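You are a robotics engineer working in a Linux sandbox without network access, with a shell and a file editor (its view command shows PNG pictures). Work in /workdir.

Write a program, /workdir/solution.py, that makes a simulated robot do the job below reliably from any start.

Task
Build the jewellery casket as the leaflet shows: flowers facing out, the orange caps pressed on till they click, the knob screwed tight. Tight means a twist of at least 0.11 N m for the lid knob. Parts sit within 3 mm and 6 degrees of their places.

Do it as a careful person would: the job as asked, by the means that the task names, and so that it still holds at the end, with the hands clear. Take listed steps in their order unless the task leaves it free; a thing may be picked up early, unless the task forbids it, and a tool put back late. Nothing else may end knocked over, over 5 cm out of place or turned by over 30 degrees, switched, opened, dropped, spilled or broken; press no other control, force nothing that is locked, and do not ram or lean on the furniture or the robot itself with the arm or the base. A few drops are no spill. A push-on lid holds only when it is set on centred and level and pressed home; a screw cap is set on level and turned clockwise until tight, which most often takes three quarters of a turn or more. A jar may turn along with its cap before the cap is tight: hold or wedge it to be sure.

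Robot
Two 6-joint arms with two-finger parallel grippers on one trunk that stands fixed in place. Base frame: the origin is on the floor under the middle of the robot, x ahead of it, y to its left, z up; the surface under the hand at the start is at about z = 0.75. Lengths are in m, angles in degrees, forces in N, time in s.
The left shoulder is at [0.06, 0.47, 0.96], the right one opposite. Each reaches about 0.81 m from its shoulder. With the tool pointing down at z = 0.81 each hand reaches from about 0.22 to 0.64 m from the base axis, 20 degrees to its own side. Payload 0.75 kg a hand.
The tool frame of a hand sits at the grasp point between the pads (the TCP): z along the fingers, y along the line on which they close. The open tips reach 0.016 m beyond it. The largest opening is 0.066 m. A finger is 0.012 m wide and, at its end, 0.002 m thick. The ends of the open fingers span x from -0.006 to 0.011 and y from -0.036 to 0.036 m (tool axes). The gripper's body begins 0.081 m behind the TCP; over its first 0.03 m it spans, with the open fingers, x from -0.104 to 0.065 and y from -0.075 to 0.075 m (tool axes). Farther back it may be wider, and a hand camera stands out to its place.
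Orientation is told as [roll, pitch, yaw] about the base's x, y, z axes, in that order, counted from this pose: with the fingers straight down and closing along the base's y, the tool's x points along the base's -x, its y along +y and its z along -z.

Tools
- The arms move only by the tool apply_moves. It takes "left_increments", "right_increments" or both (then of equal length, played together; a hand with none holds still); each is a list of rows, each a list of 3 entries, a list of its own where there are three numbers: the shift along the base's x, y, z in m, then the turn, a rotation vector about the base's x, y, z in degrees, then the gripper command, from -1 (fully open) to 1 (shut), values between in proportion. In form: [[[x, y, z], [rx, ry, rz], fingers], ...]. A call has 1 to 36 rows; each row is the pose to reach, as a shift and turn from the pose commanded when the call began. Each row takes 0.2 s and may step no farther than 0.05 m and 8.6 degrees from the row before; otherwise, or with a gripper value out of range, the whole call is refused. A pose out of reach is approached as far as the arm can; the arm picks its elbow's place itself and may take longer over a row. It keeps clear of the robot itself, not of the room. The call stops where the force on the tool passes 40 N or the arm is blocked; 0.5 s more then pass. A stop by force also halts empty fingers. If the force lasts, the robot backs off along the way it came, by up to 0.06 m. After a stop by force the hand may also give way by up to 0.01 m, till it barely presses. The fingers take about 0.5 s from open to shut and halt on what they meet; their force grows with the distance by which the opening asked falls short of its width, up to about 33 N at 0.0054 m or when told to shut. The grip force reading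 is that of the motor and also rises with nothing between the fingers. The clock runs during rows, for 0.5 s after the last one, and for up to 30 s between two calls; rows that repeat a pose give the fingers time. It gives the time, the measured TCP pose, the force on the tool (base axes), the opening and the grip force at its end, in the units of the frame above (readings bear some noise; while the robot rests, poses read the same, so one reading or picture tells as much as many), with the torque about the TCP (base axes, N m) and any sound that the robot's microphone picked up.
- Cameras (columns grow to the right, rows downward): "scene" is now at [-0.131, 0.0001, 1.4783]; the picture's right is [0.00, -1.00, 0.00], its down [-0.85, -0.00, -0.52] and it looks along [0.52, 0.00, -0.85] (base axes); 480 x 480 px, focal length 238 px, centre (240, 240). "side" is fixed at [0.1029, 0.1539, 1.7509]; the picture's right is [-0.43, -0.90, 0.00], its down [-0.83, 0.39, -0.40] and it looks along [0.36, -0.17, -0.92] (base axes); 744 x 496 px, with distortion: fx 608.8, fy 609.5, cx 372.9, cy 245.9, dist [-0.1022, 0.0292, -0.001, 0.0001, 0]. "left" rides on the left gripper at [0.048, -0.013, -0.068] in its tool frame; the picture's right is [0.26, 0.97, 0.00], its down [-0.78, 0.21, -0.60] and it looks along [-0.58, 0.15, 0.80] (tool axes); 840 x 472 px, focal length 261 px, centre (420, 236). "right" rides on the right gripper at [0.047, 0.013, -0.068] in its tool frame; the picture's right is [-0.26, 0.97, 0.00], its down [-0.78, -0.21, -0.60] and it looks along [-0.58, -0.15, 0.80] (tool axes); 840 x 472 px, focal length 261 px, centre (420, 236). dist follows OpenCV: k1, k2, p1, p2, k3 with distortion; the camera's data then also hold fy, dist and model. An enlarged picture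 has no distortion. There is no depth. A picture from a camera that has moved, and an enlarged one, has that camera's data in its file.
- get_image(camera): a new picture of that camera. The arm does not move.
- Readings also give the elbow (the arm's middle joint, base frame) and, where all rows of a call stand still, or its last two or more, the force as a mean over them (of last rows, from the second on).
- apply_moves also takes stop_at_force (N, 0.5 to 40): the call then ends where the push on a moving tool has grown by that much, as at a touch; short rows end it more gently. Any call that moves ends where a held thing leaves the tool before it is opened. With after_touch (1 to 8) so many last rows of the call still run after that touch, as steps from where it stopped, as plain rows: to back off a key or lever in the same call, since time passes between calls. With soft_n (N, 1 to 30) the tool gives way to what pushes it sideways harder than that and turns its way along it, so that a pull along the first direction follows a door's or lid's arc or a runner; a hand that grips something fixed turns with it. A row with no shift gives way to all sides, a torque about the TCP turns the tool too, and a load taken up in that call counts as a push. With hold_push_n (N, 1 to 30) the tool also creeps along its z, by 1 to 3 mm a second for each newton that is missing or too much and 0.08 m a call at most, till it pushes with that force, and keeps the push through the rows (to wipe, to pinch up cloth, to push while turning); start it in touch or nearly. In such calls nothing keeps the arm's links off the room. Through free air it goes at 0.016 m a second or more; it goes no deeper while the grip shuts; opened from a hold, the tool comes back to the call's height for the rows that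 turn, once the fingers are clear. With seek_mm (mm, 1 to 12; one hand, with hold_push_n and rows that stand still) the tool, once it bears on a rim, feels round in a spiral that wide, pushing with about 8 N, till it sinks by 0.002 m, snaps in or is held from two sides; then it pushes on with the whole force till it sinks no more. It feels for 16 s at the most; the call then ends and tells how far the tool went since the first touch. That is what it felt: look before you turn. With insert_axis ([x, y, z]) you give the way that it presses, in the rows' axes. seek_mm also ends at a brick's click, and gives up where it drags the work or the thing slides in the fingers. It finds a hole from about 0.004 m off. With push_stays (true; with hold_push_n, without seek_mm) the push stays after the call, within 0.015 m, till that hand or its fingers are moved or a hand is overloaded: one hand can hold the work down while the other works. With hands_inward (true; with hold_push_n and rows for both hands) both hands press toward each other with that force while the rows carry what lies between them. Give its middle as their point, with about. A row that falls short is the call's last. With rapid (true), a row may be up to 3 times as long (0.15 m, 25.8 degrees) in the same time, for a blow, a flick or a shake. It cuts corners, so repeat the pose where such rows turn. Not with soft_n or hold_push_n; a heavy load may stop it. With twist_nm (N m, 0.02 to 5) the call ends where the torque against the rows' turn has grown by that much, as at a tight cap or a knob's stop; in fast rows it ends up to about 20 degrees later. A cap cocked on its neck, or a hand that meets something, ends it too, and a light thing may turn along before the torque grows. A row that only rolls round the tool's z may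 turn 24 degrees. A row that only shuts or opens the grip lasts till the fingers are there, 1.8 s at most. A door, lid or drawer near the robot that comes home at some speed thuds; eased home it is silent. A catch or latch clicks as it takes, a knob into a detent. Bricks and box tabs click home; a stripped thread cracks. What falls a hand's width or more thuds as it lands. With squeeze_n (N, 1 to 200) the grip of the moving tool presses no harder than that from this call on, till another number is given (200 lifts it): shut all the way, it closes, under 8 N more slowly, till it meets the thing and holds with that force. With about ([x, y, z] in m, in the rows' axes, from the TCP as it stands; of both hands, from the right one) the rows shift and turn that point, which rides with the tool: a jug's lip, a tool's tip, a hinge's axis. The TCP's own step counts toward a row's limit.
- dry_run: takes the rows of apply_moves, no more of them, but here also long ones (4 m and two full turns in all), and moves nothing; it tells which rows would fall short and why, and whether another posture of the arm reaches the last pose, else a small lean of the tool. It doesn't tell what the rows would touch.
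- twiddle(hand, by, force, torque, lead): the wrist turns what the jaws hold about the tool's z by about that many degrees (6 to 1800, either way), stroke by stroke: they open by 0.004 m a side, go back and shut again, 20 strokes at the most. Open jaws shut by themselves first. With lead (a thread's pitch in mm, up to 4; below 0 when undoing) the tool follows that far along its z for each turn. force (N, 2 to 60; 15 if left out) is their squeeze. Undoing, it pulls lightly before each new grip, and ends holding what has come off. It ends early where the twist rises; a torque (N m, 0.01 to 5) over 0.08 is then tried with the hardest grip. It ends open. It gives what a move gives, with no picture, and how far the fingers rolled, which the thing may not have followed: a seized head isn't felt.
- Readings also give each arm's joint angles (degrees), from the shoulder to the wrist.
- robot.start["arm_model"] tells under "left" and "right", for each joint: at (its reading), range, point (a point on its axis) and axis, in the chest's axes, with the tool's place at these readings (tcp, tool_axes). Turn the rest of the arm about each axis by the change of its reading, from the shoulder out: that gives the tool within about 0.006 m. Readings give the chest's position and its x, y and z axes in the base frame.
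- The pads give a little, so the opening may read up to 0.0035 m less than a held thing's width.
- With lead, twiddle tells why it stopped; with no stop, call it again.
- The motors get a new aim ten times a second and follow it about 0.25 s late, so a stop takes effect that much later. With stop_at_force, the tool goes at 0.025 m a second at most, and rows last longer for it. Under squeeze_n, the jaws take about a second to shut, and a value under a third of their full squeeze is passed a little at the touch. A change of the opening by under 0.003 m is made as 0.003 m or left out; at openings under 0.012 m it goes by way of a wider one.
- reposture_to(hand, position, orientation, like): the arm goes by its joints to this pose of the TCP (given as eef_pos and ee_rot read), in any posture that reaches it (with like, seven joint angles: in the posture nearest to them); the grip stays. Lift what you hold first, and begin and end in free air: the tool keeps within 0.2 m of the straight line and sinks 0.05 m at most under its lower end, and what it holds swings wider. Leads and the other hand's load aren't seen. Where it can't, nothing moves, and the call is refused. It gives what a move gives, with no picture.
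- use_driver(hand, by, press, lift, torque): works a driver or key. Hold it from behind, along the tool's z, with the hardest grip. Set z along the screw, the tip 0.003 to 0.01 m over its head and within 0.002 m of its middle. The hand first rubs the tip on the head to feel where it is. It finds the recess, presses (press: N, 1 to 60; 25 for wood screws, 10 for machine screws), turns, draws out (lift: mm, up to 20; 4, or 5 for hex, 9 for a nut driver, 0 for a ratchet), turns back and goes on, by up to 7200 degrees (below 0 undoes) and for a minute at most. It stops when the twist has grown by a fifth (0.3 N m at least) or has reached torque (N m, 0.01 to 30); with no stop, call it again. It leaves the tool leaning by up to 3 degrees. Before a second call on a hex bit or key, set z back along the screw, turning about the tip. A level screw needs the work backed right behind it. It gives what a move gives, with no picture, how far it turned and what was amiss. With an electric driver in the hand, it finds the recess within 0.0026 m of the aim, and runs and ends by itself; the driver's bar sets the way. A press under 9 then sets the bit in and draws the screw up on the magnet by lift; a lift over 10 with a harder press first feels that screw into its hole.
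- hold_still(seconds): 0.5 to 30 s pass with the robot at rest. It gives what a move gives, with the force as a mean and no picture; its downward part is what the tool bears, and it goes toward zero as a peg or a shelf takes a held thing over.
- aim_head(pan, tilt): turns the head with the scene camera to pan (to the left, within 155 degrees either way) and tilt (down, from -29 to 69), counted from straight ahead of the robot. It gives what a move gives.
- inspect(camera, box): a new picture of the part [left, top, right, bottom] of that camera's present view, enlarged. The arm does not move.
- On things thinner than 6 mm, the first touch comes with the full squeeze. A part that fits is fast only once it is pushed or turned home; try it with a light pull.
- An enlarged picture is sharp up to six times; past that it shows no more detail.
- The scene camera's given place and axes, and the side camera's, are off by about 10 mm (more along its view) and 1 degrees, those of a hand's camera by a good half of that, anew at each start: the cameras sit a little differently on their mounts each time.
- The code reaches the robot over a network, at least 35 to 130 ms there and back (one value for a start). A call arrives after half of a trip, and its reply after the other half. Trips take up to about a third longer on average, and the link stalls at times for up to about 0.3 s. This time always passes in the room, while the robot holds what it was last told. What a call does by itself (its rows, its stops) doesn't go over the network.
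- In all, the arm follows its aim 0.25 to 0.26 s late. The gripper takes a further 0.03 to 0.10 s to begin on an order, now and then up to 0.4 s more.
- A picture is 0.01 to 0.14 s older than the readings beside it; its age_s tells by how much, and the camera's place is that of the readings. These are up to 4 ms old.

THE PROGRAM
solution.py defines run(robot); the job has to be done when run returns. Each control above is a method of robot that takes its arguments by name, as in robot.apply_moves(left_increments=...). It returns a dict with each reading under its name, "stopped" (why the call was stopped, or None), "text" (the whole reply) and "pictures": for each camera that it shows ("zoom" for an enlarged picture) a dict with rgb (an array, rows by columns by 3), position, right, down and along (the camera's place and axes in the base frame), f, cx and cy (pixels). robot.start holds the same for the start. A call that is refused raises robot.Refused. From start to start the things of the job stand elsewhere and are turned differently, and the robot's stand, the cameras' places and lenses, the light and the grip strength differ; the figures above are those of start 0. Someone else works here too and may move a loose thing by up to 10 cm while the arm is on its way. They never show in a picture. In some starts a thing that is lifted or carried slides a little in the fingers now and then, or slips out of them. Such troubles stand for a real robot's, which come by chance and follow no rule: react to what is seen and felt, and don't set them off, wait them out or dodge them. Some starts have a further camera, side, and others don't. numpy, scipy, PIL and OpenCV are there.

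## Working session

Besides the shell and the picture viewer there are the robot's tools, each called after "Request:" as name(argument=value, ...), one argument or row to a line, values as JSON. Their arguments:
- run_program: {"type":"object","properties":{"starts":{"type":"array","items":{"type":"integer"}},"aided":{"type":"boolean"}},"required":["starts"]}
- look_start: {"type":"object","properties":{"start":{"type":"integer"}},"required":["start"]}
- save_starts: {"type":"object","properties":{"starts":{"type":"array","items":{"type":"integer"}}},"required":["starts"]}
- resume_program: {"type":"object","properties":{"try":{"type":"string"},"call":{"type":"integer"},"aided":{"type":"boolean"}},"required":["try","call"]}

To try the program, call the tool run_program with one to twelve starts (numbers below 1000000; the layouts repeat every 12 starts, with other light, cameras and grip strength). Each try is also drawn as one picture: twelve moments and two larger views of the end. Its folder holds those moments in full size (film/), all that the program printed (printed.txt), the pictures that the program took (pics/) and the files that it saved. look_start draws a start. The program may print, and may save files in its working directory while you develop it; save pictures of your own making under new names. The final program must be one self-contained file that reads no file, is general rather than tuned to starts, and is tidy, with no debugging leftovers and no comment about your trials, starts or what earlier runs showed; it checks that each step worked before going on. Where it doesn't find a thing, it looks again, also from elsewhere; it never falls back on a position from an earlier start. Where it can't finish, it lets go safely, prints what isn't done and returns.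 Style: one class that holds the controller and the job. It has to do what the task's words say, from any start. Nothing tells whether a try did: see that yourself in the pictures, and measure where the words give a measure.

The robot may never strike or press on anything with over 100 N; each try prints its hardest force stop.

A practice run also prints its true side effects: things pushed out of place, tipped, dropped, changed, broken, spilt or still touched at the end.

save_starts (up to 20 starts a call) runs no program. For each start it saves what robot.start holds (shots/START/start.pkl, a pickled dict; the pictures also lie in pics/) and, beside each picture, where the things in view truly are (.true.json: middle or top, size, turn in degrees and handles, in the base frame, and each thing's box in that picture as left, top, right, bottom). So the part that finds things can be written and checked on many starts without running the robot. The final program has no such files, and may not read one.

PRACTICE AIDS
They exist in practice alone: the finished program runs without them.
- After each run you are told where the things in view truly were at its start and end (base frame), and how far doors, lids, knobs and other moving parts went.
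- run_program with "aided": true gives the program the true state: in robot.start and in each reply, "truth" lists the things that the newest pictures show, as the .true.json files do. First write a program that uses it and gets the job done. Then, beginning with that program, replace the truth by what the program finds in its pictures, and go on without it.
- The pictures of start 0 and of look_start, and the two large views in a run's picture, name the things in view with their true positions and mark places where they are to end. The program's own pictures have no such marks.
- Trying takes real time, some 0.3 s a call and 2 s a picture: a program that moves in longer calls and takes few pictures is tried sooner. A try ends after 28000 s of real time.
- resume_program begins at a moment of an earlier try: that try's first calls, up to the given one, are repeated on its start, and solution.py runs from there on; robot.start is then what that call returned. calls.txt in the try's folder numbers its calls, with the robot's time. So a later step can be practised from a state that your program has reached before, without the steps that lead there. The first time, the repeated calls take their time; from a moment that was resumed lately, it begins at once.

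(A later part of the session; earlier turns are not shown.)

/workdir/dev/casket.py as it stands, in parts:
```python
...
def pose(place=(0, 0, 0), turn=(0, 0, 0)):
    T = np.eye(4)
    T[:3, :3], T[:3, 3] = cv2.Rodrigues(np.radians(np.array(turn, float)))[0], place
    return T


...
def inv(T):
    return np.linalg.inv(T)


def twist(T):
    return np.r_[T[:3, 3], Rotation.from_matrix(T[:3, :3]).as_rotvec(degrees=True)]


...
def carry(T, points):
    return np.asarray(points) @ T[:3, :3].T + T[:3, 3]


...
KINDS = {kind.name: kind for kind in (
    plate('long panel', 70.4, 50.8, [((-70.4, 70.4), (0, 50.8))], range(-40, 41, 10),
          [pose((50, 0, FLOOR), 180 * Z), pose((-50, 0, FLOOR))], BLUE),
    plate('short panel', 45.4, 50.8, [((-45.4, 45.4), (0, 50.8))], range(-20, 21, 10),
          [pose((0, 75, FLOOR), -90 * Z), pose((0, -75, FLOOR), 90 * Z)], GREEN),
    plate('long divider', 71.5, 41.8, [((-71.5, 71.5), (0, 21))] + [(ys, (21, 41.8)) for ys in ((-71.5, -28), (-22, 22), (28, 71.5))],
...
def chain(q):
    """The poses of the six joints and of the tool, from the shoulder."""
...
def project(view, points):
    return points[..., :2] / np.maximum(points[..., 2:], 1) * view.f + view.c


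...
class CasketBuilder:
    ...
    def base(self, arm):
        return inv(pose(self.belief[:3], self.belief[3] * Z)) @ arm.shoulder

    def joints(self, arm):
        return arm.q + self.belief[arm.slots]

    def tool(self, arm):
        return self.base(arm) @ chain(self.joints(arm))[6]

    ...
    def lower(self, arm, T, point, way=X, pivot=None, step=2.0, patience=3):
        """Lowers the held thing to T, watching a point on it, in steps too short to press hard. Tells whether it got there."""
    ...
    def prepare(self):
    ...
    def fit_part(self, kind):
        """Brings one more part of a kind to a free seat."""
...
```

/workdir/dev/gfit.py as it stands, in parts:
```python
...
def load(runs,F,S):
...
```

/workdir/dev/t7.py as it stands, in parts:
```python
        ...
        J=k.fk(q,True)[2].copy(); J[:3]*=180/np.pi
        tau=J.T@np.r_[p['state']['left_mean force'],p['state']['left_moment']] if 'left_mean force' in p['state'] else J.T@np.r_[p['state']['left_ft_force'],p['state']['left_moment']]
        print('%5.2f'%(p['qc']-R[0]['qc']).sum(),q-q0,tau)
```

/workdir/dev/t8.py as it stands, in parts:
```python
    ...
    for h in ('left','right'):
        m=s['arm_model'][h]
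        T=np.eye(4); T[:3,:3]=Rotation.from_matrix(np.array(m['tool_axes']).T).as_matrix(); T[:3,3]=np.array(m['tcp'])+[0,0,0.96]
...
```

```bash
cd /workdir/dev; cat src/d_job.py
```

```text
class Unfinished(Exception):
    """The job cannot be carried on."""


class CasketBuilder:
    """Holds what is believed about the arms and the parts, moves the arms and does the job.

    The arms' readings are a few degrees off, so a Kalman filter keeps the board's place (x, y, z, yaw), the frame's play
    in its jig (x, y, yaw) and both arms' joint offsets, and corrects them with every picture from a hand.
    """

    def __init__(self, robot):
        self.robot, self.rng = robot, np.random.default_rng(0)
        self.belief = np.r_[480.0, 100, 758, np.zeros(16)]
        self.cov = np.diag(np.r_[12, 12, 3, 1.5, 0.5, 0.5, 0.3, [1.5, 1.5, 1.5, 2.5, 2.5, 3] * 2] ** 2)
        self.arms = [Bag(name=name, side=side, shoulder=pose((60, 470 * side, 960)), slots=np.arange(6) + first, opening=OPEN,
                         trim=np.zeros((3, 6)), aim=None, load=None, seen=np.zeros(6))
                     for name, side, first in (('left', 1, 7), ('right', -1, 13))]
        self.read(robot.start)
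        for arm in self.arms:
            arm.mount = inv(arm.shoulder @ chain(arm.q)[6]) @ self.as_view(robot.start['pictures'][arm.name]).T
        self.things = [Bag(kind=KINDS[name], T=pose((x, y, 0)), seat=None) for name, x, y in RACKS]

    # What is believed

    def read(self, reply):
        for arm in self.arms:
            turn = Rotation.from_euler('xyz', reply[arm.name + '_ee_rot'], degrees=True).as_rotvec(degrees=True)
            arm.q = solve(inv(arm.shoulder) @ pose(np.array(reply[arm.name + '_eef_pos']) * 1000, turn) @ DOWN)[0]
            arm.gap = reply[arm.name + '_finger_gap'] * 1000
        return reply

    def base(self, arm):
        return inv(pose(self.belief[:3], self.belief[3] * Z)) @ arm.shoulder

    def joints(self, arm):
        return arm.q + self.belief[arm.slots]

    def tool(self, arm):
        return self.base(arm) @ chain(self.joints(arm))[6]

    def frame(self):
        return pose((*self.belief[4:6], 0), self.belief[6] * Z)

    def place(self, thing):
        """A thing's pose; its T counts from the tool that holds it, from the frame once it is fitted, else from the board."""
        for arm in self.arms:
            if arm.load is thing:
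                return self.tool(arm) @ thing.T
        return thing.T if thing.seat is None else self.frame() @ thing.T

    def solids(self, things):
        return [s for thing in things for s in moved(thing.kind.solids, self.place(thing))]

    def resting(self, but=None):
        return [thing for thing in self.things if thing is not but and all(arm.load is not thing for arm in self.arms)]

    def scenery(self, but=None):
        return BOARD + moved(FRAME, self.frame()) + self.solids(self.resting(but))

    # Looking

    @staticmethod
    def as_view(picture):
        image = picture['rgb'].astype(np.float32)
        right, along = unit(np.array([picture['right'], picture['along']], float))
        T = axes(np.array(picture['position']) * 1000, unit(right - along * (right @ along)), along)
        return Bag(image=image, size=np.array(image.shape[1::-1]), f=picture['f'], c=np.array([picture['cx'], picture['cy']]) - 0.5,
                   T=T, up=T[2, :3], gradients={}, hand=[])

    def picture(self, camera, region=None):
        reply = self.robot.get_image(camera=camera) if region is None else self.robot.inspect(camera=camera, box=region)
        return self.as_view(reply['pictures'][camera if region is None else 'zoom'])

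    def fit(self, view, solids, T, cov, others, enough=0.5, tries=3, spacing=6):
        """The best of a few fits of a body expected at T (camera's axes), or the first that finds enough of its edges."""
        best = None
        for _ in range(tries):
            found = fit(view, solids, T, cov, others, self.rng, spacing)
            best = found if best is None or found.share > best.share else best
            if best.share >= enough:
                break
        return best

    def overview(self):
        """An enlarged picture of the whole board from the head, with the camera's pose fitted to the board."""
        self.read(self.robot.aim_head(pan=float(np.degrees(np.arctan2(self.belief[1], self.belief[0] + 90))), tilt=52))
        wide, scenery = self.picture('scene'), self.scenery()
        if self.cov[0, 0] > 100:
            self.belief[:4] = self.find_board(wide, scenery)
        site = pose(self.belief[:3], self.belief[3] * Z)
        uv = project(wide, carry(inv(wide.T) @ site, list(product((-230, 160), (-450, 450), (0,)))))
        size = min(np.ptp(uv, axis=0).max(), wide.size.min() - 1)
        corner = np.clip((uv.min(0) + uv.max(0) - size) / 2, 0, wide.size - size - 1)
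        view = self.picture('scene', [int(v) for v in (*corner, *(corner.astype(int) + int(size)))])
        T = inv(view.T) @ site
        balance(view, moved(scenery, T))
        found = self.fit(view, scenery, T, spread(12, 1.5) + spread(5, 0.7, inv(T)), [], spacing=4)
        if found.share < 0.25:
            raise Unfinished('the board was not found')
        view.T = inv(found.T)
        return view

    def find_board(self, view, scenery):
        """The board's x, y, z and yaw at which its colours agree best with the picture's."""
        T = inv(view.T) @ pose(self.belief[:3])
        pixels = lattice(view, 2)
        depth, which, _, colour = cast(view, moved(scenery, T), pixels)
        keep = (which > 0) | ((which == 0) & (self.rng.random(len(which)) < 0.25))
        points = carry(inv(T), rays(view, pixels[keep]) * depth[keep, None])
        wanted = (colour[keep] - colour[keep].mean(0)) @ OPPONENT.T
        colours = cv2.GaussianBlur(view.image @ OPPONENT.T, (0, 0), 1.2)

        def agreement(site):
            uv = project(view, carry(inv(view.T) @ pose(site[:3], site[3] * Z), points))
            seen = colours[tuple(np.clip(uv.round().astype(int), 0, view.size - 1).T[::-1])]
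            return (seen * wanted).sum() / np.linalg.norm(seen - seen.mean(0))

        best = max(product(range(340, 660, 12), range(-200, 340, 12), (758,), range(-20, 21, 10)), key=agreement)
        return max((best + np.array(step) for step in product(range(-12, 13, 4), range(-12, 13, 4), (0,), range(-8, 9, 2))), key=agreement)

    def find_mount(self, arm):
        """Finds where the camera sits on the hand from the outline of the fingers. Tells whether it did."""
        view = self.picture(arm.name)
        view.image, view.up = np.minimum(view.image.max(2, keepdims=True), 140).repeat(3, 2), np.zeros(3)
        fingers, T = finger_solids(arm.gap), inv(arm.mount)
        cov = spread((4, 4, 8), 0.4, arm.mount)
        for _ in range(4):
            found = self.fit(view, fingers[:4], T, cov, moved(fingers[4:], T), 0.8)
            T, cov = found.T, spread((2, 2, 4), 0.3, arm.mount)
        if found.share > 0.55:
            arm.mount = inv(T)
        return found.share > 0.55

    def register(self, view, arm, solids, others, origin):
        """Fits solids that stand at origin() to a hand's picture and corrects the belief. Tells whether they were found."""
        prior = self.belief.copy()

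        def expected(belief):
            self.belief = belief
            T = inv(self.tool(arm) @ arm.mount) @ origin()
            self.belief = prior
            return T

        T = expected(prior)
        H = np.array([twist(inv(T) @ expected(prior + step)) for step in np.eye(len(prior)) * 0.01]).T * 100
        cov = H @ self.cov @ H.T + spread(0.05, 0.02)
        found = self.fit(view, solids, T, cov, moved(others, T @ inv(origin())) + view.hand, 0.45)
        if found.share < 0.3 or found.count < 15:
            return False
        gain, belief = self.cov @ H.T @ inv(cov), prior
        for _ in range(3):
            belief = prior + gain @ (twist(inv(expected(belief)) @ found.T) + H @ (belief - prior))
        self.belief, self.cov = belief, self.cov - gain @ (cov - found.cov) @ gain.T
        return True

    def look(self, arm, but=None, close=False):
        """A picture from a hand, by which the belief is corrected; close: for work on the frame, which may have shifted."""
        self.read(self.robot.hold_still(seconds=0.5))
        view = self.picture(arm.name)
        travelled = min(np.abs(arm.q - arm.seen).max() / 25, 1)
        self.cov[arm.slots, arm.slots] += np.array([0.08, 0.08, 0.1, 0.22, 0.22, 0.22]) ** 2 * (0.08 + travelled)
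        arm.seen = arm.q
        T = inv(self.tool(arm) @ arm.mount)
        view.up, view.fingers = T[:3, 2], moved(finger_solids(arm.gap), inv(arm.mount))
        view.hand = view.fingers + (moved(self.solids([arm.load]), T) if arm.load else [])
        fixed = BOARD + moved(FRAME, self.frame())
        loose = [Bag(**{**vars(s), 'doubt': 1.0}) for s in self.solids(self.resting(but))]
        unsure = self.solids([but]) if but and but is not arm.load else []
        balance(view, moved(fixed + loose, T) + view.hand)
        view.located = self.register(view, arm, fixed + loose, unsure, lambda: np.eye(4))
        if close:
            self.cov[4:7, 4:7] += np.diag([0.4, 0.4, 0.2]) ** 2
            view.located = self.register(view, arm, FRAME, BOARD + loose + unsure, self.frame)
        view.T = self.tool(arm) @ arm.mount
        return view

    def measure(self, view, thing, shift, turn, least=0.4):
        """Corrects a thing's pose, which is unsure by so much along and about its own axes. Tells whether it was found."""
        T = inv(view.T) @ self.place(thing)
        others = moved(self.scenery(thing), inv(view.T)) + (view.fingers if any(arm.load is thing for arm in self.arms) else view.hand)
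        found = self.fit(view, thing.kind.solids, T, spread(shift, turn), others, spacing=3)
        if found.share < least or found.count < 10:
            return False
        thing.T = thing.T @ inv(T) @ found.T
        return True

    # Moving

    def play(self, arm, path, opening=None, push=None, free=True, **options):
        """Leads the joints along a path, allowing for their sag and friction; push adds to the angles asked for."""
        arm.opening = arm.opening if opening is None else opening
        at, side, run, aims = self.joints(arm), np.zeros(6, int), np.zeros(6), []
        for k, q in enumerate(path):
            way = np.sign(q - at).astype(int)
            goes = (np.abs(q - at) > 0.02 + 0.08 * FRICTION) | ((way == side) & (way != 0))
            run = np.where(goes, np.abs(q - at) + run * (way == side), run)
            at, side = np.where(goes, q, at), np.where(goes, way, side)
            asked = at - self.belief[arm.slots] - sag(at) + FRICTION * side + arm.trim[side, range(6)]
            aims.append(arm.shoulder @ chain(asked + (0 if push is None else push[k]))[6])
        for first in range(0, len(aims), 36):
            rows = [[((T[:3, 3] - arm.aim[:3, 3]) / 1000).tolist(), twist(T @ inv(arm.aim))[3:].tolist(), 1 - 2 * arm.opening / OPEN]
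                    for T in aims[first:first + 36]]
            reply = self.read(self.robot.apply_moves(**{arm.name + '_increments': rows}, **options))
            arm.aim = aims[first + len(rows) - 1]
            if reply['stopped']:
                self.restart(arm, chain(arm.q)[6])
                return reply
        if free:
            arm.trim[side, range(6)] += 0.4 * np.clip(at - self.joints(arm), -0.5, 0.5) * (run > 0.1)
        return reply

    def restart(self, arm, T):
        """Sends the arm to a pose from its shoulder, as it reads, so that it is known what the arm was last asked for."""
        arm.aim = arm.shoulder @ T
        turn = Rotation.from_matrix((arm.aim @ DOWN)[:3, :3]).as_euler('xyz', degrees=True)
        self.read(self.robot.reposture_to(hand=arm.name, position=(arm.aim[:3, 3] / 1000).tolist(), orientation=turn.tolist()))

    def angles(self, arm, T):
        return solve(inv(self.base(arm)) @ T)[0]

    def move(self, arm, T, speed=12, hold=1, **more):
        """Moves the tool straight to T, by about speed mm a row."""
        start = self.tool(arm)
        shift, turn = T[:3, 3] - start[:3, 3], twist(inv(start) @ T)[3:]
        count = int(np.ceil(max(np.linalg.norm(shift) / speed, np.linalg.norm(turn) / 3.5, 1)))
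        shares = list(ease(np.arange(1, count + 1) / count)) + [1] * hold
        return self.play(arm, [self.angles(arm, pose(shift * s) @ start @ pose(turn=turn * s)) for s in shares], **more)

    def settle(self, arm, T, within=1.0, tries=3, **more):
        """Moves the tool to T and corrects until the readings put the fingertips within so many mm of it."""
        for _ in range(tries):
            self.move(arm, T, **more)
            tips = [(x, 0, 16) for x in (-40, 40)]
            if np.abs((carry(self.tool(arm), tips) - carry(T, tips)) * [1, 1, 0.6]).max() < within:
                break

    def bulk(self, arm, opening):
        balls = hand_balls(opening, arm.mount[:3, 3])
        return np.vstack([balls, carry_balls(arm.load.T, arm.load.kind.balls)]) if arm.load else balls

    def travel(self, arm, goal, opening=None):
        """Swings the arm to the joint angles goal, raising its shoulder on the way as far as is needed to keep clear."""
        start, base = self.joints(arm), self.base(arm)
        balls, solids = self.bulk(arm, max(arm.gap, opening or 0)), self.scenery() + SURROUNDINGS
        t = np.linspace(0, 1, 41)
        best = None
        for lift in (0, 4, 8, 13, 19, 26):
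            path = start + np.outer(ease(t * 1.4 - 0.2) if lift else t, goal - start)
            path[:, 1] -= lift * ease(t * 4) * ease(4 - t * 4)
            poses = [base @ chain(q)[6] for q in path]
            room = np.array([clearance(carry_balls(T, balls), solids) for T in poses])
            spare = (room - np.minimum(np.minimum(room[0] + 100 * t, room[-1] + 100 * (1 - t)) - 3, 25)).min()
            if best is None or spare > best[0]:
                best = spare, path, poses
            if spare > 0:
                break
        _, path, poses = best
        steps = np.abs([twist(inv(a) @ b) for a, b in zip(poses, poses[1:])]).reshape(-1, 2, 3)
        clock = np.r_[0, np.maximum((np.linalg.norm(steps, axis=2) / [28, 6]).max(1), np.abs(np.diff(path, axis=0)).max(1) / 9).cumsum()]
        count = int(np.ceil(clock[-1])) + 3
        pace = np.minimum(np.minimum(np.arange(1, count + 1) / 2, np.arange(count, 0, -1) / 3.5), 1).cumsum()
        rows = np.array([np.interp(pace / pace[-1] * clock[-1], clock, column) for column in path.T]).T
        self.play(arm, [*rows, goal], opening)

    def park(self, arm):
        rest = np.array([25 * arm.side, -35, 125, 0, 85, 0])
        if arm.aim is None:
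            self.restart(arm, chain(rest)[6])
        elif np.abs(self.joints(arm) - rest).max() > 8:
            self.travel(arm, rest)

    def visit(self, arm, T, opening=None):
        """Brings the tool to T from wherever it is, with the other arm out of the way."""
        self.park(self.arms[arm.side > 0])
        self.travel(arm, self.angles(arm, T), opening)

    def grip(self, arm, opening, **options):
        arm.opening = opening
        return self.read(self.robot.apply_moves(**{arm.name + '_increments': [[[0, 0, 0], [0, 0, 0], 1 - 2 * opening / OPEN]] * 2}, **options))

    def viewpoint(self, arm, point, distance):
        """A tool pose that suits the arm and from which its camera sees the point."""
        stances = [(pose(point, Z * yaw) @ pose(turn=Y * lean) @ DOWN @ pose((-20, 0, -distance)), lean)
                   for yaw in range(0, 360, 20) for lean in range(-10, 61, 10)]
        costs = strain(inv(self.base(arm)) @ np.array([T for T, _ in stances])) + [((lean - 15) / 30) ** 2 for _, lean in stances]
        balls, solids = self.bulk(arm, OPEN), self.scenery() + SURROUNDINGS
        for k in np.argsort(costs):
            if np.isfinite(costs[k]) and clearance(carry_balls(stances[k][0], balls), solids) > 25:
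                return stances[k][0]
        return None

    # Planning

    def grip_costs(self, arm, kind):
        """What speaks against each grip of a part, the more if the hand's camera cannot see the part's near end."""
        view = Bag(f=261, c=np.array([420, 236]), up=Z)
        costs = np.array([cost for _, cost in kind.grips])
        if kind.flat:
            ends = [carry(inv(G @ arm.mount), [(0, np.sign(G[1, 0]) * kind.half, z) for z in (0, kind.height)]) for G, _ in kind.grips]
            uv = project(view, np.vstack(ends))
            hidden = (uv[:, 1] < 12) | (cast(view, moved(finger_solids(5), inv(arm.mount)), uv + [0, 10])[1] >= 0)
            costs = costs + hidden.reshape(-1, 2) @ [2.5, 0.7]
        return costs

    def spots(self, thing):
        """Poses on the board in which the thing could be set down to be taken up anew."""
        solids, balls = self.scenery(thing)[1:], thing.kind.balls
        poses = [pose((x, y, 0), Z * yaw) for x in (-165, -135, -105) for y in range(-160, 161, 40) for yaw in range(0, 360, 30)]
        return [T for T in poses if carry(T, balls[:, :3])[:, 0].min() > -190 and clearance(carry_balls(T, balls), solids) > 14]

    def plan(self, thing, goals):
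        """The next leg on a thing's best way to one of the goals: the arm, its grip, the pose to bring it to, and whether that is a goal."""
        kind, poses = thing.kind, np.array([thing.T] + goals + self.spots(thing))
        grips = np.array([G for G, _ in kind.grips])
        tools, solids = poses[:, None] @ grips, self.scenery(thing) + SURROUNDINGS
        heights = np.array([pose(Z * (70 if 0 < k <= len(goals) else 35)) for k in range(len(poses))])[:, None]
        costs = np.array([(strain(inv(self.base(arm)) @ tools) + strain(inv(self.base(arm)) @ heights @ tools)
                           + self.grip_costs(arm, kind)) / 2 for arm in self.arms])
        balls, checked = [hand_balls(kind.width + 16, arm.mount[:3, 3]) for arm in self.arms], set()
        ends = slice(1, 1 + len(goals))
        while True:
            out = (costs[:, :1] + costs).transpose(1, 0, 2).reshape(len(poses), -1)
            back = (costs[:, ends].min(1, keepdims=True) + costs).transpose(1, 0, 2).reshape(len(poses), -1)
            totals = out.min(1) + back.min(1) + 3
            totals[0], totals[ends] = np.inf, out[ends].min(1)
            stop = totals.argmin()
            if not np.isfinite(totals[stop]):
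                return None
            a, g = divmod(out[stop].argmin(), len(grips))
            stances = [(a, 0, g), (a, stop, g)]
            if stop > len(goals):
                b, h = divmod(back[stop].argmin(), len(grips))
                stances += [(b, stop, h), (b, 1 + costs[b, ends, h].argmin(), h)]
            if checked.issuperset(stances):
                return Bag(arm=self.arms[a], grip=grips[g], to=poses[stop], goal=stop - 1 if stop <= len(goals) else None, cost=totals[stop])
            for stance in set(stances) - checked:
                room = clearance(carry_balls(tools[stance[1:]], balls[stance[0]]), solids)
                costs[stance] += np.inf if room < 2 else max(6 - room, 0) / 4
                checked.add(stance)

    # Handling

    def holds(self, arm):
        return arm.load.kind.width - 4.6 < arm.gap < arm.load.kind.width + 3

    def pick(self, arm, thing, grip):
        """Takes a thing up. Tells whether it is in the hand."""
        self.visit(arm, lifted(thing.T @ grip, 45), OPEN)
        if not self.measure(self.look(arm, thing), thing, (2, 3, 0.3), (0.1, 1, 1.5)):
            return False
        self.move(arm, lifted(thing.T @ grip, 24), opening=thing.kind.width + 24)
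        if not self.measure(self.look(arm, thing), thing, (1, 1, 0.3), (0.1, 0.5, 0.5)):
            return False
        self.settle(arm, thing.T @ grip, opening=thing.kind.width + 14)
        self.grip(arm, SHUT)
        view = self.look(arm, thing)
        self.measure(view, thing, (1.5, 0.7, 0.3), (0.15, 3, 1.5))
        thing.T, arm.load = inv(self.tool(arm)) @ thing.T, thing
        if self.holds(arm):
            self.move(arm, lifted(self.tool(arm), 28), speed=7, free=False)
        if not self.holds(arm):
            self.release(arm)
        return arm.load is thing

    def release(self, arm, seat=None):
        thing = arm.load
        T = self.place(thing)
        thing.T, thing.seat, arm.load = T if seat is None else inv(self.frame()) @ T, seat, None
        self.grip(arm, thing.kind.width + 14)
        self.move(arm, lifted(self.tool(arm), 45), speed=10)

    def check_load(self, arm):
        """Looks how the thing lies in the hand and where the frame is. Tells whether it is still held."""
        view = self.look(arm, close=True)
        return self.holds(arm) and self.measure(view, arm.load, (1.5, 1, 1), (0.7, 2.5, 1.5))

    def steer(self, arm, T, **more):
        """Moves the held thing to T."""
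        return self.move(arm, T @ inv(arm.load.T), **more)

    def sway(self, arm, T, way, point, pivot, force):
        """Aims the held thing at T and works the point (on it) to and fro along way (its axes), about the pivot if there is one."""
        q = self.angles(arm, T @ inv(arm.load.T))
        poses, local = chain(q), inv(self.base(arm)) @ T
        torque = (levers(poses, carry(local, point)) - (0 if pivot is None else levers(poses, carry(local, pivot)))) @ local[:3, :3] @ way
        give = torque / STIFFNESS * [1, 0, 0, 1, 1, 1]
        give *= force + (0.4 + force) / np.radians(give @ torque)
        swings = np.array([0.7, 1, 0.3, -0.7, -1, -0.3, 0.5, 0, 0])
        self.play(arm, [q + give * swing for swing in swings], free=False)

    def lower(self, arm, T, point, way=X, pivot=None, step=2.0, patience=3):
        """Lowers the held thing to T, watching a point on it, in steps too short to press hard. Tells whether it got there."""
        stalls = 0
        for _ in range(40):
            left = carry(self.place(arm.load), point)[2] - carry(T, point)[2]
            if left < 0.7:
                return True
            if stalls > patience or not self.holds(arm):
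                return False
            aim = lifted(T, max(left - (2.0 if stalls else step), -0.3))
            if stalls:
                self.sway(arm, aim, way, point, pivot, 0.35 * stalls)
            else:
                self.steer(arm, aim, speed=3, free=False)
            gained = left - carry(self.place(arm.load), point)[2] + carry(T, point)[2]
            stalls = 0 if gained > 0.4 * min(left, 2.0 if stalls else step) else stalls + 1
        return False

    def line_up(self, arm, T, points, height, within=0.3):
        """Brings the held thing down to so high over T, with the points on it closely over their places."""
        for k in range(7):
            now = self.place(arm.load)
            miss = (carry(now, points) - carry(T, points)) @ T[:3, :3]
            over = miss[:, 2].min()
            if np.abs(miss * [1, 0.5, 0]).max() < within + 0.03 * k and over < height + 1.2:
                return
            self.steer(arm, lifted(T, max(height, min(over - 0.3, (over + height) / 2))), speed=4)

    def set_down(self, arm, T):
        """Stands the held thing on the board."""
        thing = arm.load
        self.visit(arm, lifted(T, 30) @ inv(thing.T))
        if self.check_load(arm):
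            self.steer(arm, lifted(T, 7), speed=8)
            self.steer(arm, lifted(T, 3))
            self.lower(arm, lifted(T, -2), np.zeros(3), patience=0)
        self.release(arm)
        thing.T = pose(thing.T[:3, 3] * [1, 1, 0], Z * np.degrees(np.arctan2(thing.T[1, 0], thing.T[0, 0])))

    def slide_in(self, arm, seat):
        """Slides the held plate into its seat, one lower corner ahead of the other. Tells whether it is down."""
        kind = arm.load.kind
        end = np.sign(inv(arm.load.T)[1, 0])
        first, second = Y * end * kind.half, -Y * end * kind.half

        def at(height, slant=0, inward=0):
            tilt = about(first, -X * end * np.degrees(slant / kind.half / 2))
            return self.frame() @ seat @ pose((0, -end * inward, height - FLOOR)) @ tilt

        panel = kind.face != WOOD
        self.visit(arm, at(RIM + 22, 5, 1.2) @ inv(arm.load.T))
        for _ in range(4):
            if not self.check_load(arm):
                return False
            self.steer(arm, at(RIM + 9, 5, 1.2), speed=5)
            if not self.check_load(arm):
                return False
            self.line_up(arm, at(RIM, 5, 1.2), [first, second], 2, 0.3 if panel else 0.8)
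            entered = (self.lower(arm, at(RIM - 3, 5, 1.2), first, X if panel else Y)
                       and self.lower(arm, at(RIM - 8, 5, -0.8), second, X if panel else Y, first if panel else None))
            if entered and self.check_load(arm) and max(carry(self.place(arm.load), [first, second])[:, 2]) < RIM - 1:
                break
            self.steer(arm, lifted(self.place(arm.load), 12), speed=5, free=False)
            self.steer(arm, at(RIM + 18, 5, 1.2), speed=5)
        else:
            return False
        self.lower(arm, at(RIM - 10), second, step=5)
        self.lower(arm, at(FLOOR + 8), np.zeros(3), step=7)
        self.lower(arm, at(FLOOR), np.zeros(3), step=3)
        return self.place(arm.load)[2, 3] < FLOOR + 2

    # The job

    def prepare(self):
        for arm in self.arms:
            self.park(arm)
        self.overview()
        for arm in self.arms:
            for distance in (190, 150, 170):
                self.visit(arm, self.viewpoint(arm, np.array([-20, 70 * arm.side, 20]), distance))
                if self.find_mount(arm) and self.look(arm).located:
                    break
            else:
                raise Unfinished(f'the {arm.name} camera could not be calibrated')

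    def fit_part(self, kind):
        """Brings one more part of a kind to a free seat."""
        for _ in range(8):
            seats = [S @ pose(turn=Z * turn) for S in kind.seats for turn in kind.turns
                     if not any(t.seat is not None and t.kind is kind and np.allclose(t.seat[:3, 3], S[:3, 3]) for t in self.things)]
            legs = [(self.plan(t, [self.frame() @ S for S in seats]), t) for t in self.things if t.kind is kind and t.seat is None]
            legs = [(leg, t) for leg, t in legs if leg]
            if not legs:
                break
            leg, thing = min(legs, key=lambda pair: pair[0].cost)
            if not self.pick(leg.arm, thing, leg.grip):
                continue
            if leg.goal is None:
                self.set_down(leg.arm, leg.to)
            elif self.slide_in(leg.arm, seats[leg.goal]):
                self.release(leg.arm, seats[leg.goal])
                self.measure(self.look(leg.arm, thing, close=True), thing, (0.5, 1, 2), (1, 1, 0.3))
                return
            else:
                break
        raise Unfinished(f'a {kind.name} is not fitted')

    def build(self):
        for kind in KINDS.values():
            while any(t.kind is kind and t.seat is None for t in self.things):
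                self.fit_part(kind)


def run(robot):
    builder = CasketBuilder(robot)
    builder.prepare()
    builder.build()
```

```bash
cd /workdir; cat solution.py; cat dev/t9.py; cat dev/fing.py; cat dev/sheet.py; ls runs/009_start5 runs/008_start7 | head -60; cat shots/0/pics/*scene.true.json | head -120
```

```text
import sys, os
sys.path.insert(0,'/workdir/dev')
from kin0 import *
np.set_printoptions(precision=2,suppress=True,linewidth=200)
def run(robot):
    d=D(robot); rng=np.random.default_rng(1)
    F=[np.array(t['centre']) for t in robot.start['truth'] if t['name']=='casket frame'][0]; F[2]=0.758
    st=dict(robot.start); st['chest position']=np.array([0,0,0.96])
    K={h:KinX(st,h) for h in ('left','right')}
    def to(h,p,R):
        try: return d.call('reposture_to',hand=h,position=list(map(float,p)),orientation=torpy(R))
        except robot.Refused as e: d.p('refused',h,p,e)
    to('right',[0.27,-0.4,0.98],rpy([0,0,0]))
    h='left'; k=K[h]
    p=F+[0.0,0.0,0.2]; R=rv([-15,0,0])@rpy([0,0,-90]); r=to(h,p,R)
    q=k.ik(p,R,np.array(r[h+'_joint angles'])[IDX])
    def rep(tag):
        q1=k.ik(*d.pose(h),q); p1,R1=d.pose(h)
        d.p(tag,(p1-p)*1e3,Rot.from_matrix(R1@R.T).as_rotvec(degrees=True).round(1),q1-q)
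    d.rel(h,[0,0,-0.02],n=4); rep('down20')
    if F[1]<0.12:
        for i in range(6): d.rel(h,[0,0,0],n=1); rep('zero')
        for i in range(3): d.rel(h,[0,0,0],n=10); rep('zero10')
        for i in range(25): d.rel(h,[0,0,-0.0003],n=1); rep('z.3')
        for i in range(25): d.rel(h,[0.0003,0,0],n=1); rep('x.3')
    else:
        for i in range(10): d.rel(h,[0,0,-0.003],n=1); rep('z3/1')
        for i in range(10): d.rel(h,[0,0,-0.003],n=10); rep('z3/10')
        d.rel(h,[0,0,0.08],n=4); d.rel(h,[0,0,-0.02],n=4); rep('up')
        for i in range(8): d.rel(h,[0,0,-0.008],n=1); rep('z8/1')
    d.save()
import pickle,time,json,glob
from casket import *
np.set_printoptions(precision=1,suppress=True,linewidth=200)
for n in range(12):
    s=pickle.load(open(f'../shots/{n}/start.pkl','rb')); b=CasketBuilder(Bag(start=s))
    t=json.load(open(glob.glob(f'../shots/{n}/pics/*scene.true.json')[0]))['things']
    F=[np.array(x['centre']) for x in t if x['name']=='casket frame'][0]*1e3
    t0=time.time(); site=b.find_board(b.as_view(s['pictures']['scene']),b.scenery()); print(n,F[:2],site,round(time.time()-t0,1))
    b.belief[:2]=F[:2]
    for kind in KINDS.values():
        while any(t.kind is kind and t.seat is None for t in b.things):
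            t0=time.time()
            seats=[S@pose(turn=Z*turn) for S in kind.seats for turn in kind.turns if not any(t.seat is not None and t.kind is kind and np.allclose(t.seat[:3,3],S[:3,3]) for t in b.things)]
            legs=[(b.plan(t,seats),t) for t in b.things if t.kind is kind and t.seat is None]
            legs=[l for l in legs if l[0]]
            if not legs: print('   NONE',kind.name); [setattr(t,'seat',np.eye(4)) for t in b.things if t.kind is kind and t.seat is None]; break
            leg,th=min(legs,key=lambda p:p[0].cost); G=leg.grip
            r=[solve(inv(b.base(leg.arm))@T@G) for T in (th.T,leg.to)]
            if n in (0,1,3,9): print('  ',kind.name,leg.arm.name,'lean %.0f'%np.degrees(np.arcsin(G[2,0])),'s %.0f'%(carry(G,[3,0,16])[1]*np.sign(G[1,0])),'to',twist(leg.to)[[0,1,5]],'goal' if leg.goal is not None else 'SPOT','cost %.1f'%leg.cost,'reach %.0f %.0f'%(r[0][1],r[1][1]),r[1][0][3:],'%.1fs'%(time.time()-t0))
            elif leg.goal is None: print('   spot',kind.name,'%.1f'%leg.cost)
            th.T=leg.to
            if leg.goal is not None: th.seat=seats[leg.goal]
import pickle,sys,numpy as np
ns={}
exec(open('/workdir/dev/src/a_shapes.py').read()+open('/workdir/dev/src/c_vision.py').read(),globals())
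from scipy.optimize import least_squares
from PIL import Image
np.set_printoptions(precision=2,suppress=True,linewidth=200)
P0=dict(ax=6.6,bx=-1.5,zt=16.5,kx=19.,kz=-38.,cx=-19.,y0=0.,yin=0.11,t0=1.5,tout=0.3)
def fingers(gap,P):
    p=Bag(**P); out=[]
    for s in (-1,1):
        prof=[(p.ax,p.zt),(p.kx,p.kz),(p.cx,-48),(p.bx,p.zt)]
        out.append(loft([[(x,s*(gap/2+p.y0+t+k*(p.zt-z)),z) for x,z in prof] for t,k in((0,p.yin),(p.t0,p.yin+p.tout))],BLACK,0.2,bevel=0))
    for s in (-1,1):
        prof=[(p.kx-1,p.kz+2),(25,-42),(27.5,-47),(27.5,-52),(24,-58),(18,-62),(18,-80),(-20,-80),(-24,-50)]
        out.append(loft([[(x,s*(gap/2+y),z) for x,z in prof] for y in (6,27)],BLACK,0.2,bevel=0))
    return out
def mkview(p): 
    im=p['rgb'].astype(np.float32); return Bag(image=im,f=p['f'],c=np.array([p['cx'],p['cy']])-0.5,size=np.array(im.shape[1::-1]),up=np.zeros(3),gradients={})
def campose(p): return axes(np.array(p['position'])*1e3,unit(np.array(p['right'])),unit(np.array(p['along'])))
def toolpose(s,h):
    T=np.eye(4); T[:3,:3]=Rotation.from_euler('xyz',s[h+'_ee_rot'],degrees=True).as_matrix()@np.diag([-1,1,-1]); T[:3,3]=np.array(s[h+'_eef_pos'])*1e3; return T
def draw(v,ms):
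    im=(np.clip(v.image/255,0,1)**0.6*255).astype(np.uint8).copy()
    for m in ms:
        uv=project(v,m.points)+(m.normals*m.shift[:,None] if hasattr(m,'shift') else 0)
        for i,p in enumerate(uv): cv2.circle(im,tuple(np.round(p*16).astype(int)),18,(0,255,0) if hasattr(m,'trust') and m.trust[i]>.2 else (255,0,255),-1,cv2.LINE_AA,4)
    return im
KIN={('007_start5','left'):[2,-4.48,-.84,.76,-.21,-.04],('007_start5','right'):[1.97,.93,1.02,-.17,-.16,.04],('007_start7','left'):[2.29,.18,-13.69,.56,-.32,-.14],('007_start7','right'):[-6.02,-5.96,-7.67,.24,-.16,-.09]}
if __name__=='__main__':
    ims=[]
    for (run,h),k in KIN.items():
        D=pickle.load(open(f'/workdir/runs/{run}/data.pkl','rb')); P={p['tag']:p for p in D['pics']}
        for t in ('_g-1','_g0.4'):
            p=P[h+t]; M=inv(toolpose(p['state'],h))@campose(p)@untwist(np.array(k)); v=mkview(p)
            S=fingers(p['state'][h+'_finger_gap']*1e3,P0)
            ims.append(draw(v,[outline(v,moved(S,inv(M)),[],6)])[120:])
    Image.fromarray(np.vstack([np.hstack(ims[i:i+2]) for i in range(0,8,2)])).save('/tmp/s.png')
import sys,pickle
from PIL import Image, ImageDraw
def sheet(ims,out,cols=2,labels=None,scale=1):
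    ims=[Image.fromarray(i) if not isinstance(i,Image.Image) else i for i in ims]
    if scale!=1: ims=[i.resize((int(i.width*scale),int(i.height*scale)),Image.LANCZOS) for i in ims]
    w=max(i.width for i in ims);h=max(i.height for i in ims)
    W=Image.new('RGB',(w*cols,h*((len(ims)+cols-1)//cols)))
    dr=ImageDraw.Draw(W)
    for k,i in enumerate(ims):
        W.paste(i,((k%cols)*w,(k//cols)*h))
        if labels: dr.text(((k%cols)*w+4,(k//cols)*h+4),str(labels[k]),fill=(255,255,0))
    W.save(out)
if __name__=='__main__':
    d=pickle.load(open(sys.argv[1]+'/data.pkl','rb'))
    tags=sys.argv[2].split(',') if len(sys.argv)>2 and sys.argv[2]!='all' else None
    ps=[p for p in d['pics'] if tags is None or p['tag'] in tags]
    sheet([p['rgb'] for p in ps],'/tmp/s.png',cols=int(sys.argv[3]) if len(sys.argv)>3 else 2,labels=[p['tag'] for p in ps],scale=float(sys.argv[4]) if len(sys.argv)>4 else 1)
runs/008_start7:
calls.txt
data.pkl
film
film.png
log.txt
pics
printed.txt
solution.py

runs/009_start5:
calls.txt
data.pkl
film
film.png
log.txt
pics
printed.txt
solution.py
{"time_s": 0.0, "things": [{"name": "long painted panel", "centre": [0.606, 0.275, 0.783], "size": [0.141, 0.005, 0.051], "yaw": -90.0, "tilt": 0, "foot_top_z": [0.758, 0.809], "box": [152, 169, 190, 179]}, {"name": "long painted panel", "centre": [0.551, 0.275, 0.783], "size": [0.141, 0.005, 0.051], "yaw": -90.0, "tilt": 0, "foot_top_z": [0.758, 0.809], "box": [150, 178, 188, 189]}, {"name": "short painted panel", "centre": [0.606, -0.125, 0.783], "size": [0.091, 0.005, 0.051], "yaw": -90.0, "tilt": 0, "foot_top_z": [0.758, 0.809], "box": [258, 169, 279, 179]}, {"name": "short painted panel", "centre": [0.546, -0.125, 0.783], "size": [0.091, 0.005, 0.051], "yaw": -90.0, "tilt": 0, "foot_top_z": [0.758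, 0.809], "box": [258, 180, 282, 190]}, {"name": "long divider", "centre": [0.496, 0.275, 0.779], "size": [0.143, 0.005, 0.042], "yaw": -90.0, "tilt": 0, "foot_top_z": [0.758, 0.8], "box": [147, 191, 187, 199]}, {"name": "short divider", "centre": [0.606, -0.25, 0.779], "size": [0.093, 0.005, 0.042], "yaw": -90.0, "tilt": 0, "foot_top_z": [0.758, 0.8], "box": [287, 171, 307, 179]}, {"name": "short divider", "centre": [0.546, -0.25, 0.779], "size": [0.093, 0.005, 0.042], "yaw": -90.0, "tilt": 0, "foot_top_z": [0.758, 0.8], "box": [289, 181, 314, 190]}, {"name": "painted lid", "centre": [0.369, 0.277, 0.78], "size": [0.143, 0.093, 0.025], "yaw": 99.0, "tilt": 0, "foot_top_z": [0.768, 0.793], "box": [141, 210, 182, 236]}, {"name": "corner cap", "centre": [0.518, -0.133, 0.767], "size": [0.016, 0.016, 0.018], "yaw": 121.0, "tilt": 0, "foot_top_z": [0.758, 0.776]}, {"name": "corner cap", "centre": [0.354, -0.186, 0.767], "size": [0.016, 0.016, 0.018], "yaw": -172.0, "tilt": 0, "foot_top_z": [0.758, 0.776]}, {"name": "corner cap", "centre": [0.384, -0.125, 0.767], "size": [0.016, 0.016, 0.018], "yaw": 76.0, "tilt": 0, "foot_top_z": [0.758, 0.776]}, {"name": "corner cap", "centre": [0.574, -0.242, 0.767], "size": [0.016, 0.016, 0.018], "yaw": 154.0, "tilt": 0, "foot_top_z": [0.758, 0.776]}, {"name": "lid knob", "centre": [0.345, 0.035, 0.769], "size": [0.026, 0.026, 0.022], "yaw": -127.0, "tilt": 0, "foot_top_z": [0.758, 0.78], "box": [225, 225, 232, 233]}, {"name": "grey project board", "centre": [0.491, 0.05, 0.759], "size": [0.74, 0.31, 0.018], "yaw": -90.0, "tilt": 0, "foot_top_z": [0.75, 0.768], "box": [122, 172, 327, 233]}, {"name": "casket frame", "centre": [0.536, 0.05, 0.792], "size": [0.174, 0.124, 0.069], "yaw": -90.0, "tilt": 0, "foot_top_z": [0.758, 0.827], "box":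 [203, 169, 248, 203]}, {"name": "blue paint jar lid", "centre": [0.725, -0.225, 0.785], "size": [0.03, 0.03, 0.01], "yaw": -80.0, "tilt": 0, "foot_top_z": [0.78, 0.79]}]}
```

View /workdir/start0/pics/000_side.png

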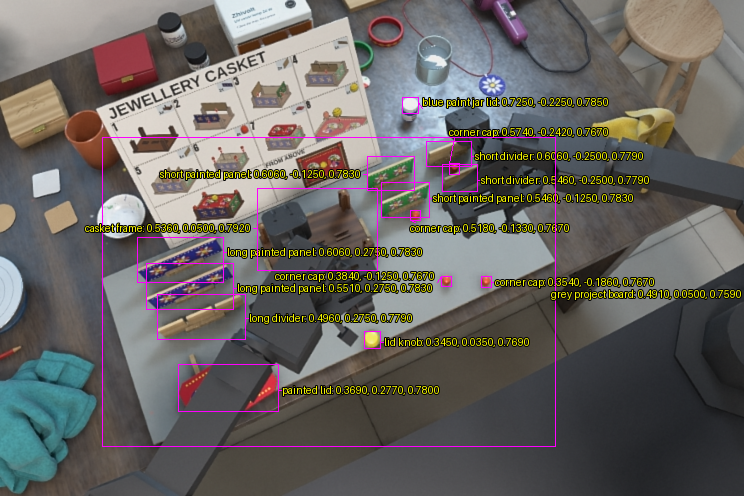

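View /workdir/start0/pics/000_scene.png

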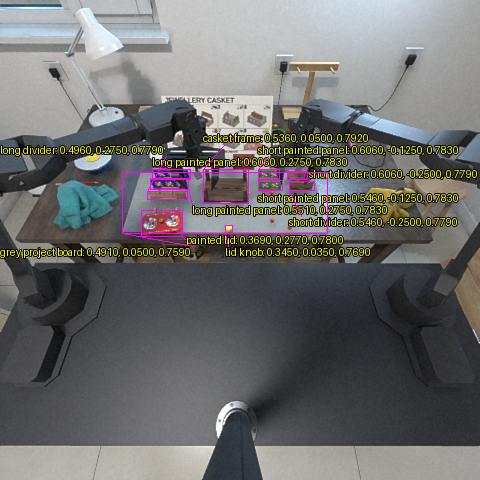

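```bash
cd /workdir/dev; cat build.py; cat > dbg.py <<'EOF'
"""Development harness: logs everything the builder does."""
import sys, os, pickle, time, traceback, copy, shutil
import casket
from casket import *
np.set_printoptions(precision=2, suppress=True, linewidth=220)

def strip(reply, pics=False):
    return {k: v for k, v in reply.items() if pics or k not in ('pictures', 'arm_model')}

class Proxy:
    def __init__(self, robot, log, first=0):
        self._r, self.start, self.Refused, self.n, self.log = robot, robot.start, robot.Refused, first, log
        self.clock = 0; self.truth = robot.start.get('truth'); self.last = None; self.calls = open('calls.pkl', 'ab')
    def __getattr__(self, name):
        def call(**kw):
            try: r = getattr(self._r, name)(**kw)
            except self.Refused as e:
                self.log('REFUSED', name, e); raise
            self.n += 1; self.last = r
            self.clock = r.get('clock', self.clock)
            if r.get('truth'): self.truth = r['truth']
            pickle.dump((self.n, name, kw, strip(r)), self.calls); self.calls.flush()
            if r.get('stopped'): self.log('STOPPED', name, r['stopped'])
            for line in r.get('text', '').split('\n'):
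                if 'sound' in line.lower() or 'hear' in line.lower(): self.log('SOUND', line)
            return r
        return call

def draw(v, found, path, title='', image=None):
    im = (np.clip((v.image if image is None else image) / 255, 0, 1) ** 0.8 * 255).astype(np.uint8).copy()
    m = found.marks
    if len(m.points):
        uv = project(v, m.points) + (m.normals * m.shift[:, None] if hasattr(m, 'shift') else 0)
        for i, p in enumerate(uv):
            cv2.circle(im, tuple(np.round(p * 16).astype(int)), 14, (0, 255, 0) if hasattr(m, 'trust') and m.trust[i] > .2 else (255, 0, 255), -1, cv2.LINE_AA, 4)
    cv2.putText(im, title, (4, 14), cv2.FONT_HERSHEY_SIMPLEX, 0.45, (255, 255, 0), 1, cv2.LINE_AA)
    if path: cv2.imwrite(path, im[..., ::-1], [cv2.IMWRITE_JPEG_QUALITY, 90])
    return im

def state(b):
    return {k: v for k, v in vars(b).items() if k not in ('robot', 'file', 'depth')}

def relink(b):
    for t in b.things: t.kind = KINDS.get(t.kind.name, t.kind)

def fmt(x):
    if isinstance(x, np.ndarray): return 'T' + str(twist(x)) if x.shape == (4, 4) else str(x) if x.size < 10 else f'<{x.shape}>'
    if isinstance(x, Bag):
        if hasattr(x, 'kind'): return x.kind.name
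        if hasattr(x, 'name'): return x.name
        if hasattr(x, 'image'): return 'view'
        return '{' + ' '.join(f'{k}={fmt(v)}' for k, v in vars(x).items()) + '}'
    if isinstance(x, (list, tuple)): return '[' + ','.join(fmt(v) for v in x) + ']' if len(x) < 7 else f'<{len(x)}>'
    if isinstance(x, (float, np.floating)): return f'{x:.2f}'
    if callable(x): return 'fn'
    return str(x)

class Debug(CasketBuilder):
    depth = 0
    def __init__(self, robot, resume=None):
        self.file = open('log.txt', 'a')
        for d in ('fits', 'looks', 'cp'): os.makedirs(d, exist_ok=True)
        shutil.copy(casket.__file__, 'casket_used.py')
        if resume:
            self.robot = Proxy(robot, self.log, resume[1])
            vars(self).update(pickle.load(open(f'/workdir/runs/{resume[0]}/cp/{resume[1]}.pkl', 'rb'))); relink(self)
        else:
            super().__init__(Proxy(robot, self.log))
    def log(self, *a):
        print(f'{self.robot.n:4d} {self.robot.clock:6.1f}', ' ' * self.depth, *[fmt(x) for x in a], file=self.file, flush=True)
    def checkpoint(self):
        pickle.dump(state(self), open(f'cp/{self.robot.n}.pkl', 'wb')); self.log('CHECKPOINT', self.robot.n)
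    def picture(self, camera, region=None):
        v = super().picture(camera, region)
        pickle.dump(dict(state=state(self), camera=camera, region=region, reply=self.robot.last, truth=self.robot.truth), open(f'looks/{self.robot.n}.pkl', 'wb'))
        return v
    def fit(self, view, solids, T, cov, others, *a, **k):
        t0 = time.process_time()
        f = super().fit(view, solids, T, cov, others, *a, **k)
        view.nfit = getattr(view, 'nfit', 0) + 1
        txt = f'share {f.share:.2f} n {f.count} d {twist(inv(T) @ f.T)} sd {np.sqrt(np.diag(f.cov))}'
        draw(view, f, f'fits/{self.robot.n}_{view.nfit}.jpg', f'{self.robot.n}_{view.nfit} ' + txt)
        self.log(f'fit{view.nfit}', txt, 'prior', np.sqrt(np.diag(cov)), f'{time.process_time() - t0:.1f}s')
        return f
    def look(self, arm, *a, **k):
        v = super().look(arm, *a, **k)
        self.log('look', arm.name, v.located, 'site', self.belief[:4], 'frame', self.belief[4:7], 'off', self.belief[arm.slots])
        return v
    def play(self, arm, path, *a, **k):
        q0 = self.joints(arm)
        r = super().play(arm, path, *a, **k)
        want, now = self.base(arm) @ chain(path[-1])[6], self.tool(arm)
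        H = arm.load.T if arm.load else np.eye(4)
        self.log(f'play {len(path)}', 'at', (now @ H)[:3, 3], 'miss', (now @ H)[:3, 3] - (want @ H)[:3, 3], twist(now @ inv(want))[3:], 'dq', self.joints(arm) - path[-1],
                 'F', np.array(r[arm.name + '_ft_force']).round(0), f'gap {arm.gap:.1f}')
        return r
    def truths(self):
        site = inv(pose(self.belief[:3], self.belief[3] * Z))
        return [(t['name'], carry(site, np.array(t['centre']) * 1000), t['yaw'], t['tilt']) for t in self.robot.truth or []]

def traced(name, before=None):
    def wrap(self, *a, **k):
        if before: before(self)
        self.log('>', name, *a, *[f'{n}={fmt(v)}' for n, v in k.items()]); self.depth += 1
        try: r = getattr(CasketBuilder, name)(self, *a, **k)
        finally: self.depth -= 1
        if r is not None and not isinstance(r, dict): self.log('<', name, r)
        return r
    setattr(Debug, name, wrap)

QUIET = 'read base joints tool frame place solids resting scenery as_view picture fit look play move angles bulk grip_costs spots holds register steer park'.split()
SAVE = 'fit_part pick slide_in set_down'.split()
for name, f in list(vars(CasketBuilder).items()):
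    if callable(f) and not name.startswith('_') and name not in QUIET and not isinstance(f, staticmethod):
        traced(name, (lambda s: s.checkpoint()) if name in SAVE else None)

def main(robot, job, resume=None):
    b = Debug(robot, resume)
    try: job(b)
    except Exception:
        b.log(traceback.format_exc()); print(traceback.format_exc()[-600:])
    b.checkpoint()
EOF
cat > show.py <<'EOF'
import sys,glob,cv2,numpy as np
run=glob.glob('/workdir/runs/'+sys.argv[1]+'*')[0]
names=sys.argv[2].split(','); cols=int(sys.argv[3]) if len(sys.argv)>3 else 2; sc=float(sys.argv[4]) if len(sys.argv)>4 else 1
ims=[cv2.imread(f'{run}/fits/{n}.jpg') for n in names]
if len(sys.argv)>5:
    l,t,r,b=map(int,sys.argv[5].split(',')); ims=[i[t:b,l:r] for i in ims]
ims=[cv2.resize(i,None,fx=sc,fy=sc,interpolation=cv2.INTER_CUBIC if sc>1 else cv2.INTER_AREA) for i in ims]
h=max(i.shape[0] for i in ims);w=max(i.shape[1] for i in ims)
W=np.zeros((h*((len(ims)+cols-1)//cols),w*cols,3),np.uint8)
for k,i in enumerate(ims): W[k//cols*h:k//cols*h+i.shape[0],k%cols*w:k%cols*w+i.shape[1]]=i
cv2.imwrite('/tmp/s.png',W)
EOF
cat > ../solution.py <<'EOF'
import sys
sys.path.insert(0,'/workdir/dev')
from dbg import *
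def job(b):
    b.prepare()
    b.fit_part(KINDS['long panel'])
    b.fit_part(KINDS['long panel'])
def run(robot): main(robot, job)
EOF
python3 build.py; python3 -c "import dbg"; cat ../runs/009_start5/calls.txt | head -8
```

```text
import glob
src=''.join(open(f).read() for f in sorted(glob.glob('/workdir/dev/src/*.py')))
open('/workdir/dev/casket.py','w').write(src)
1 1.9 s reposture_to
2 4.1 s reposture_to
3 5.5 s apply_moves
4 6.2 s apply_moves
5 7.0 s apply_moves
6 7.8 s apply_moves
7 8.5 s apply_moves
8 9.3 s apply_moves
```

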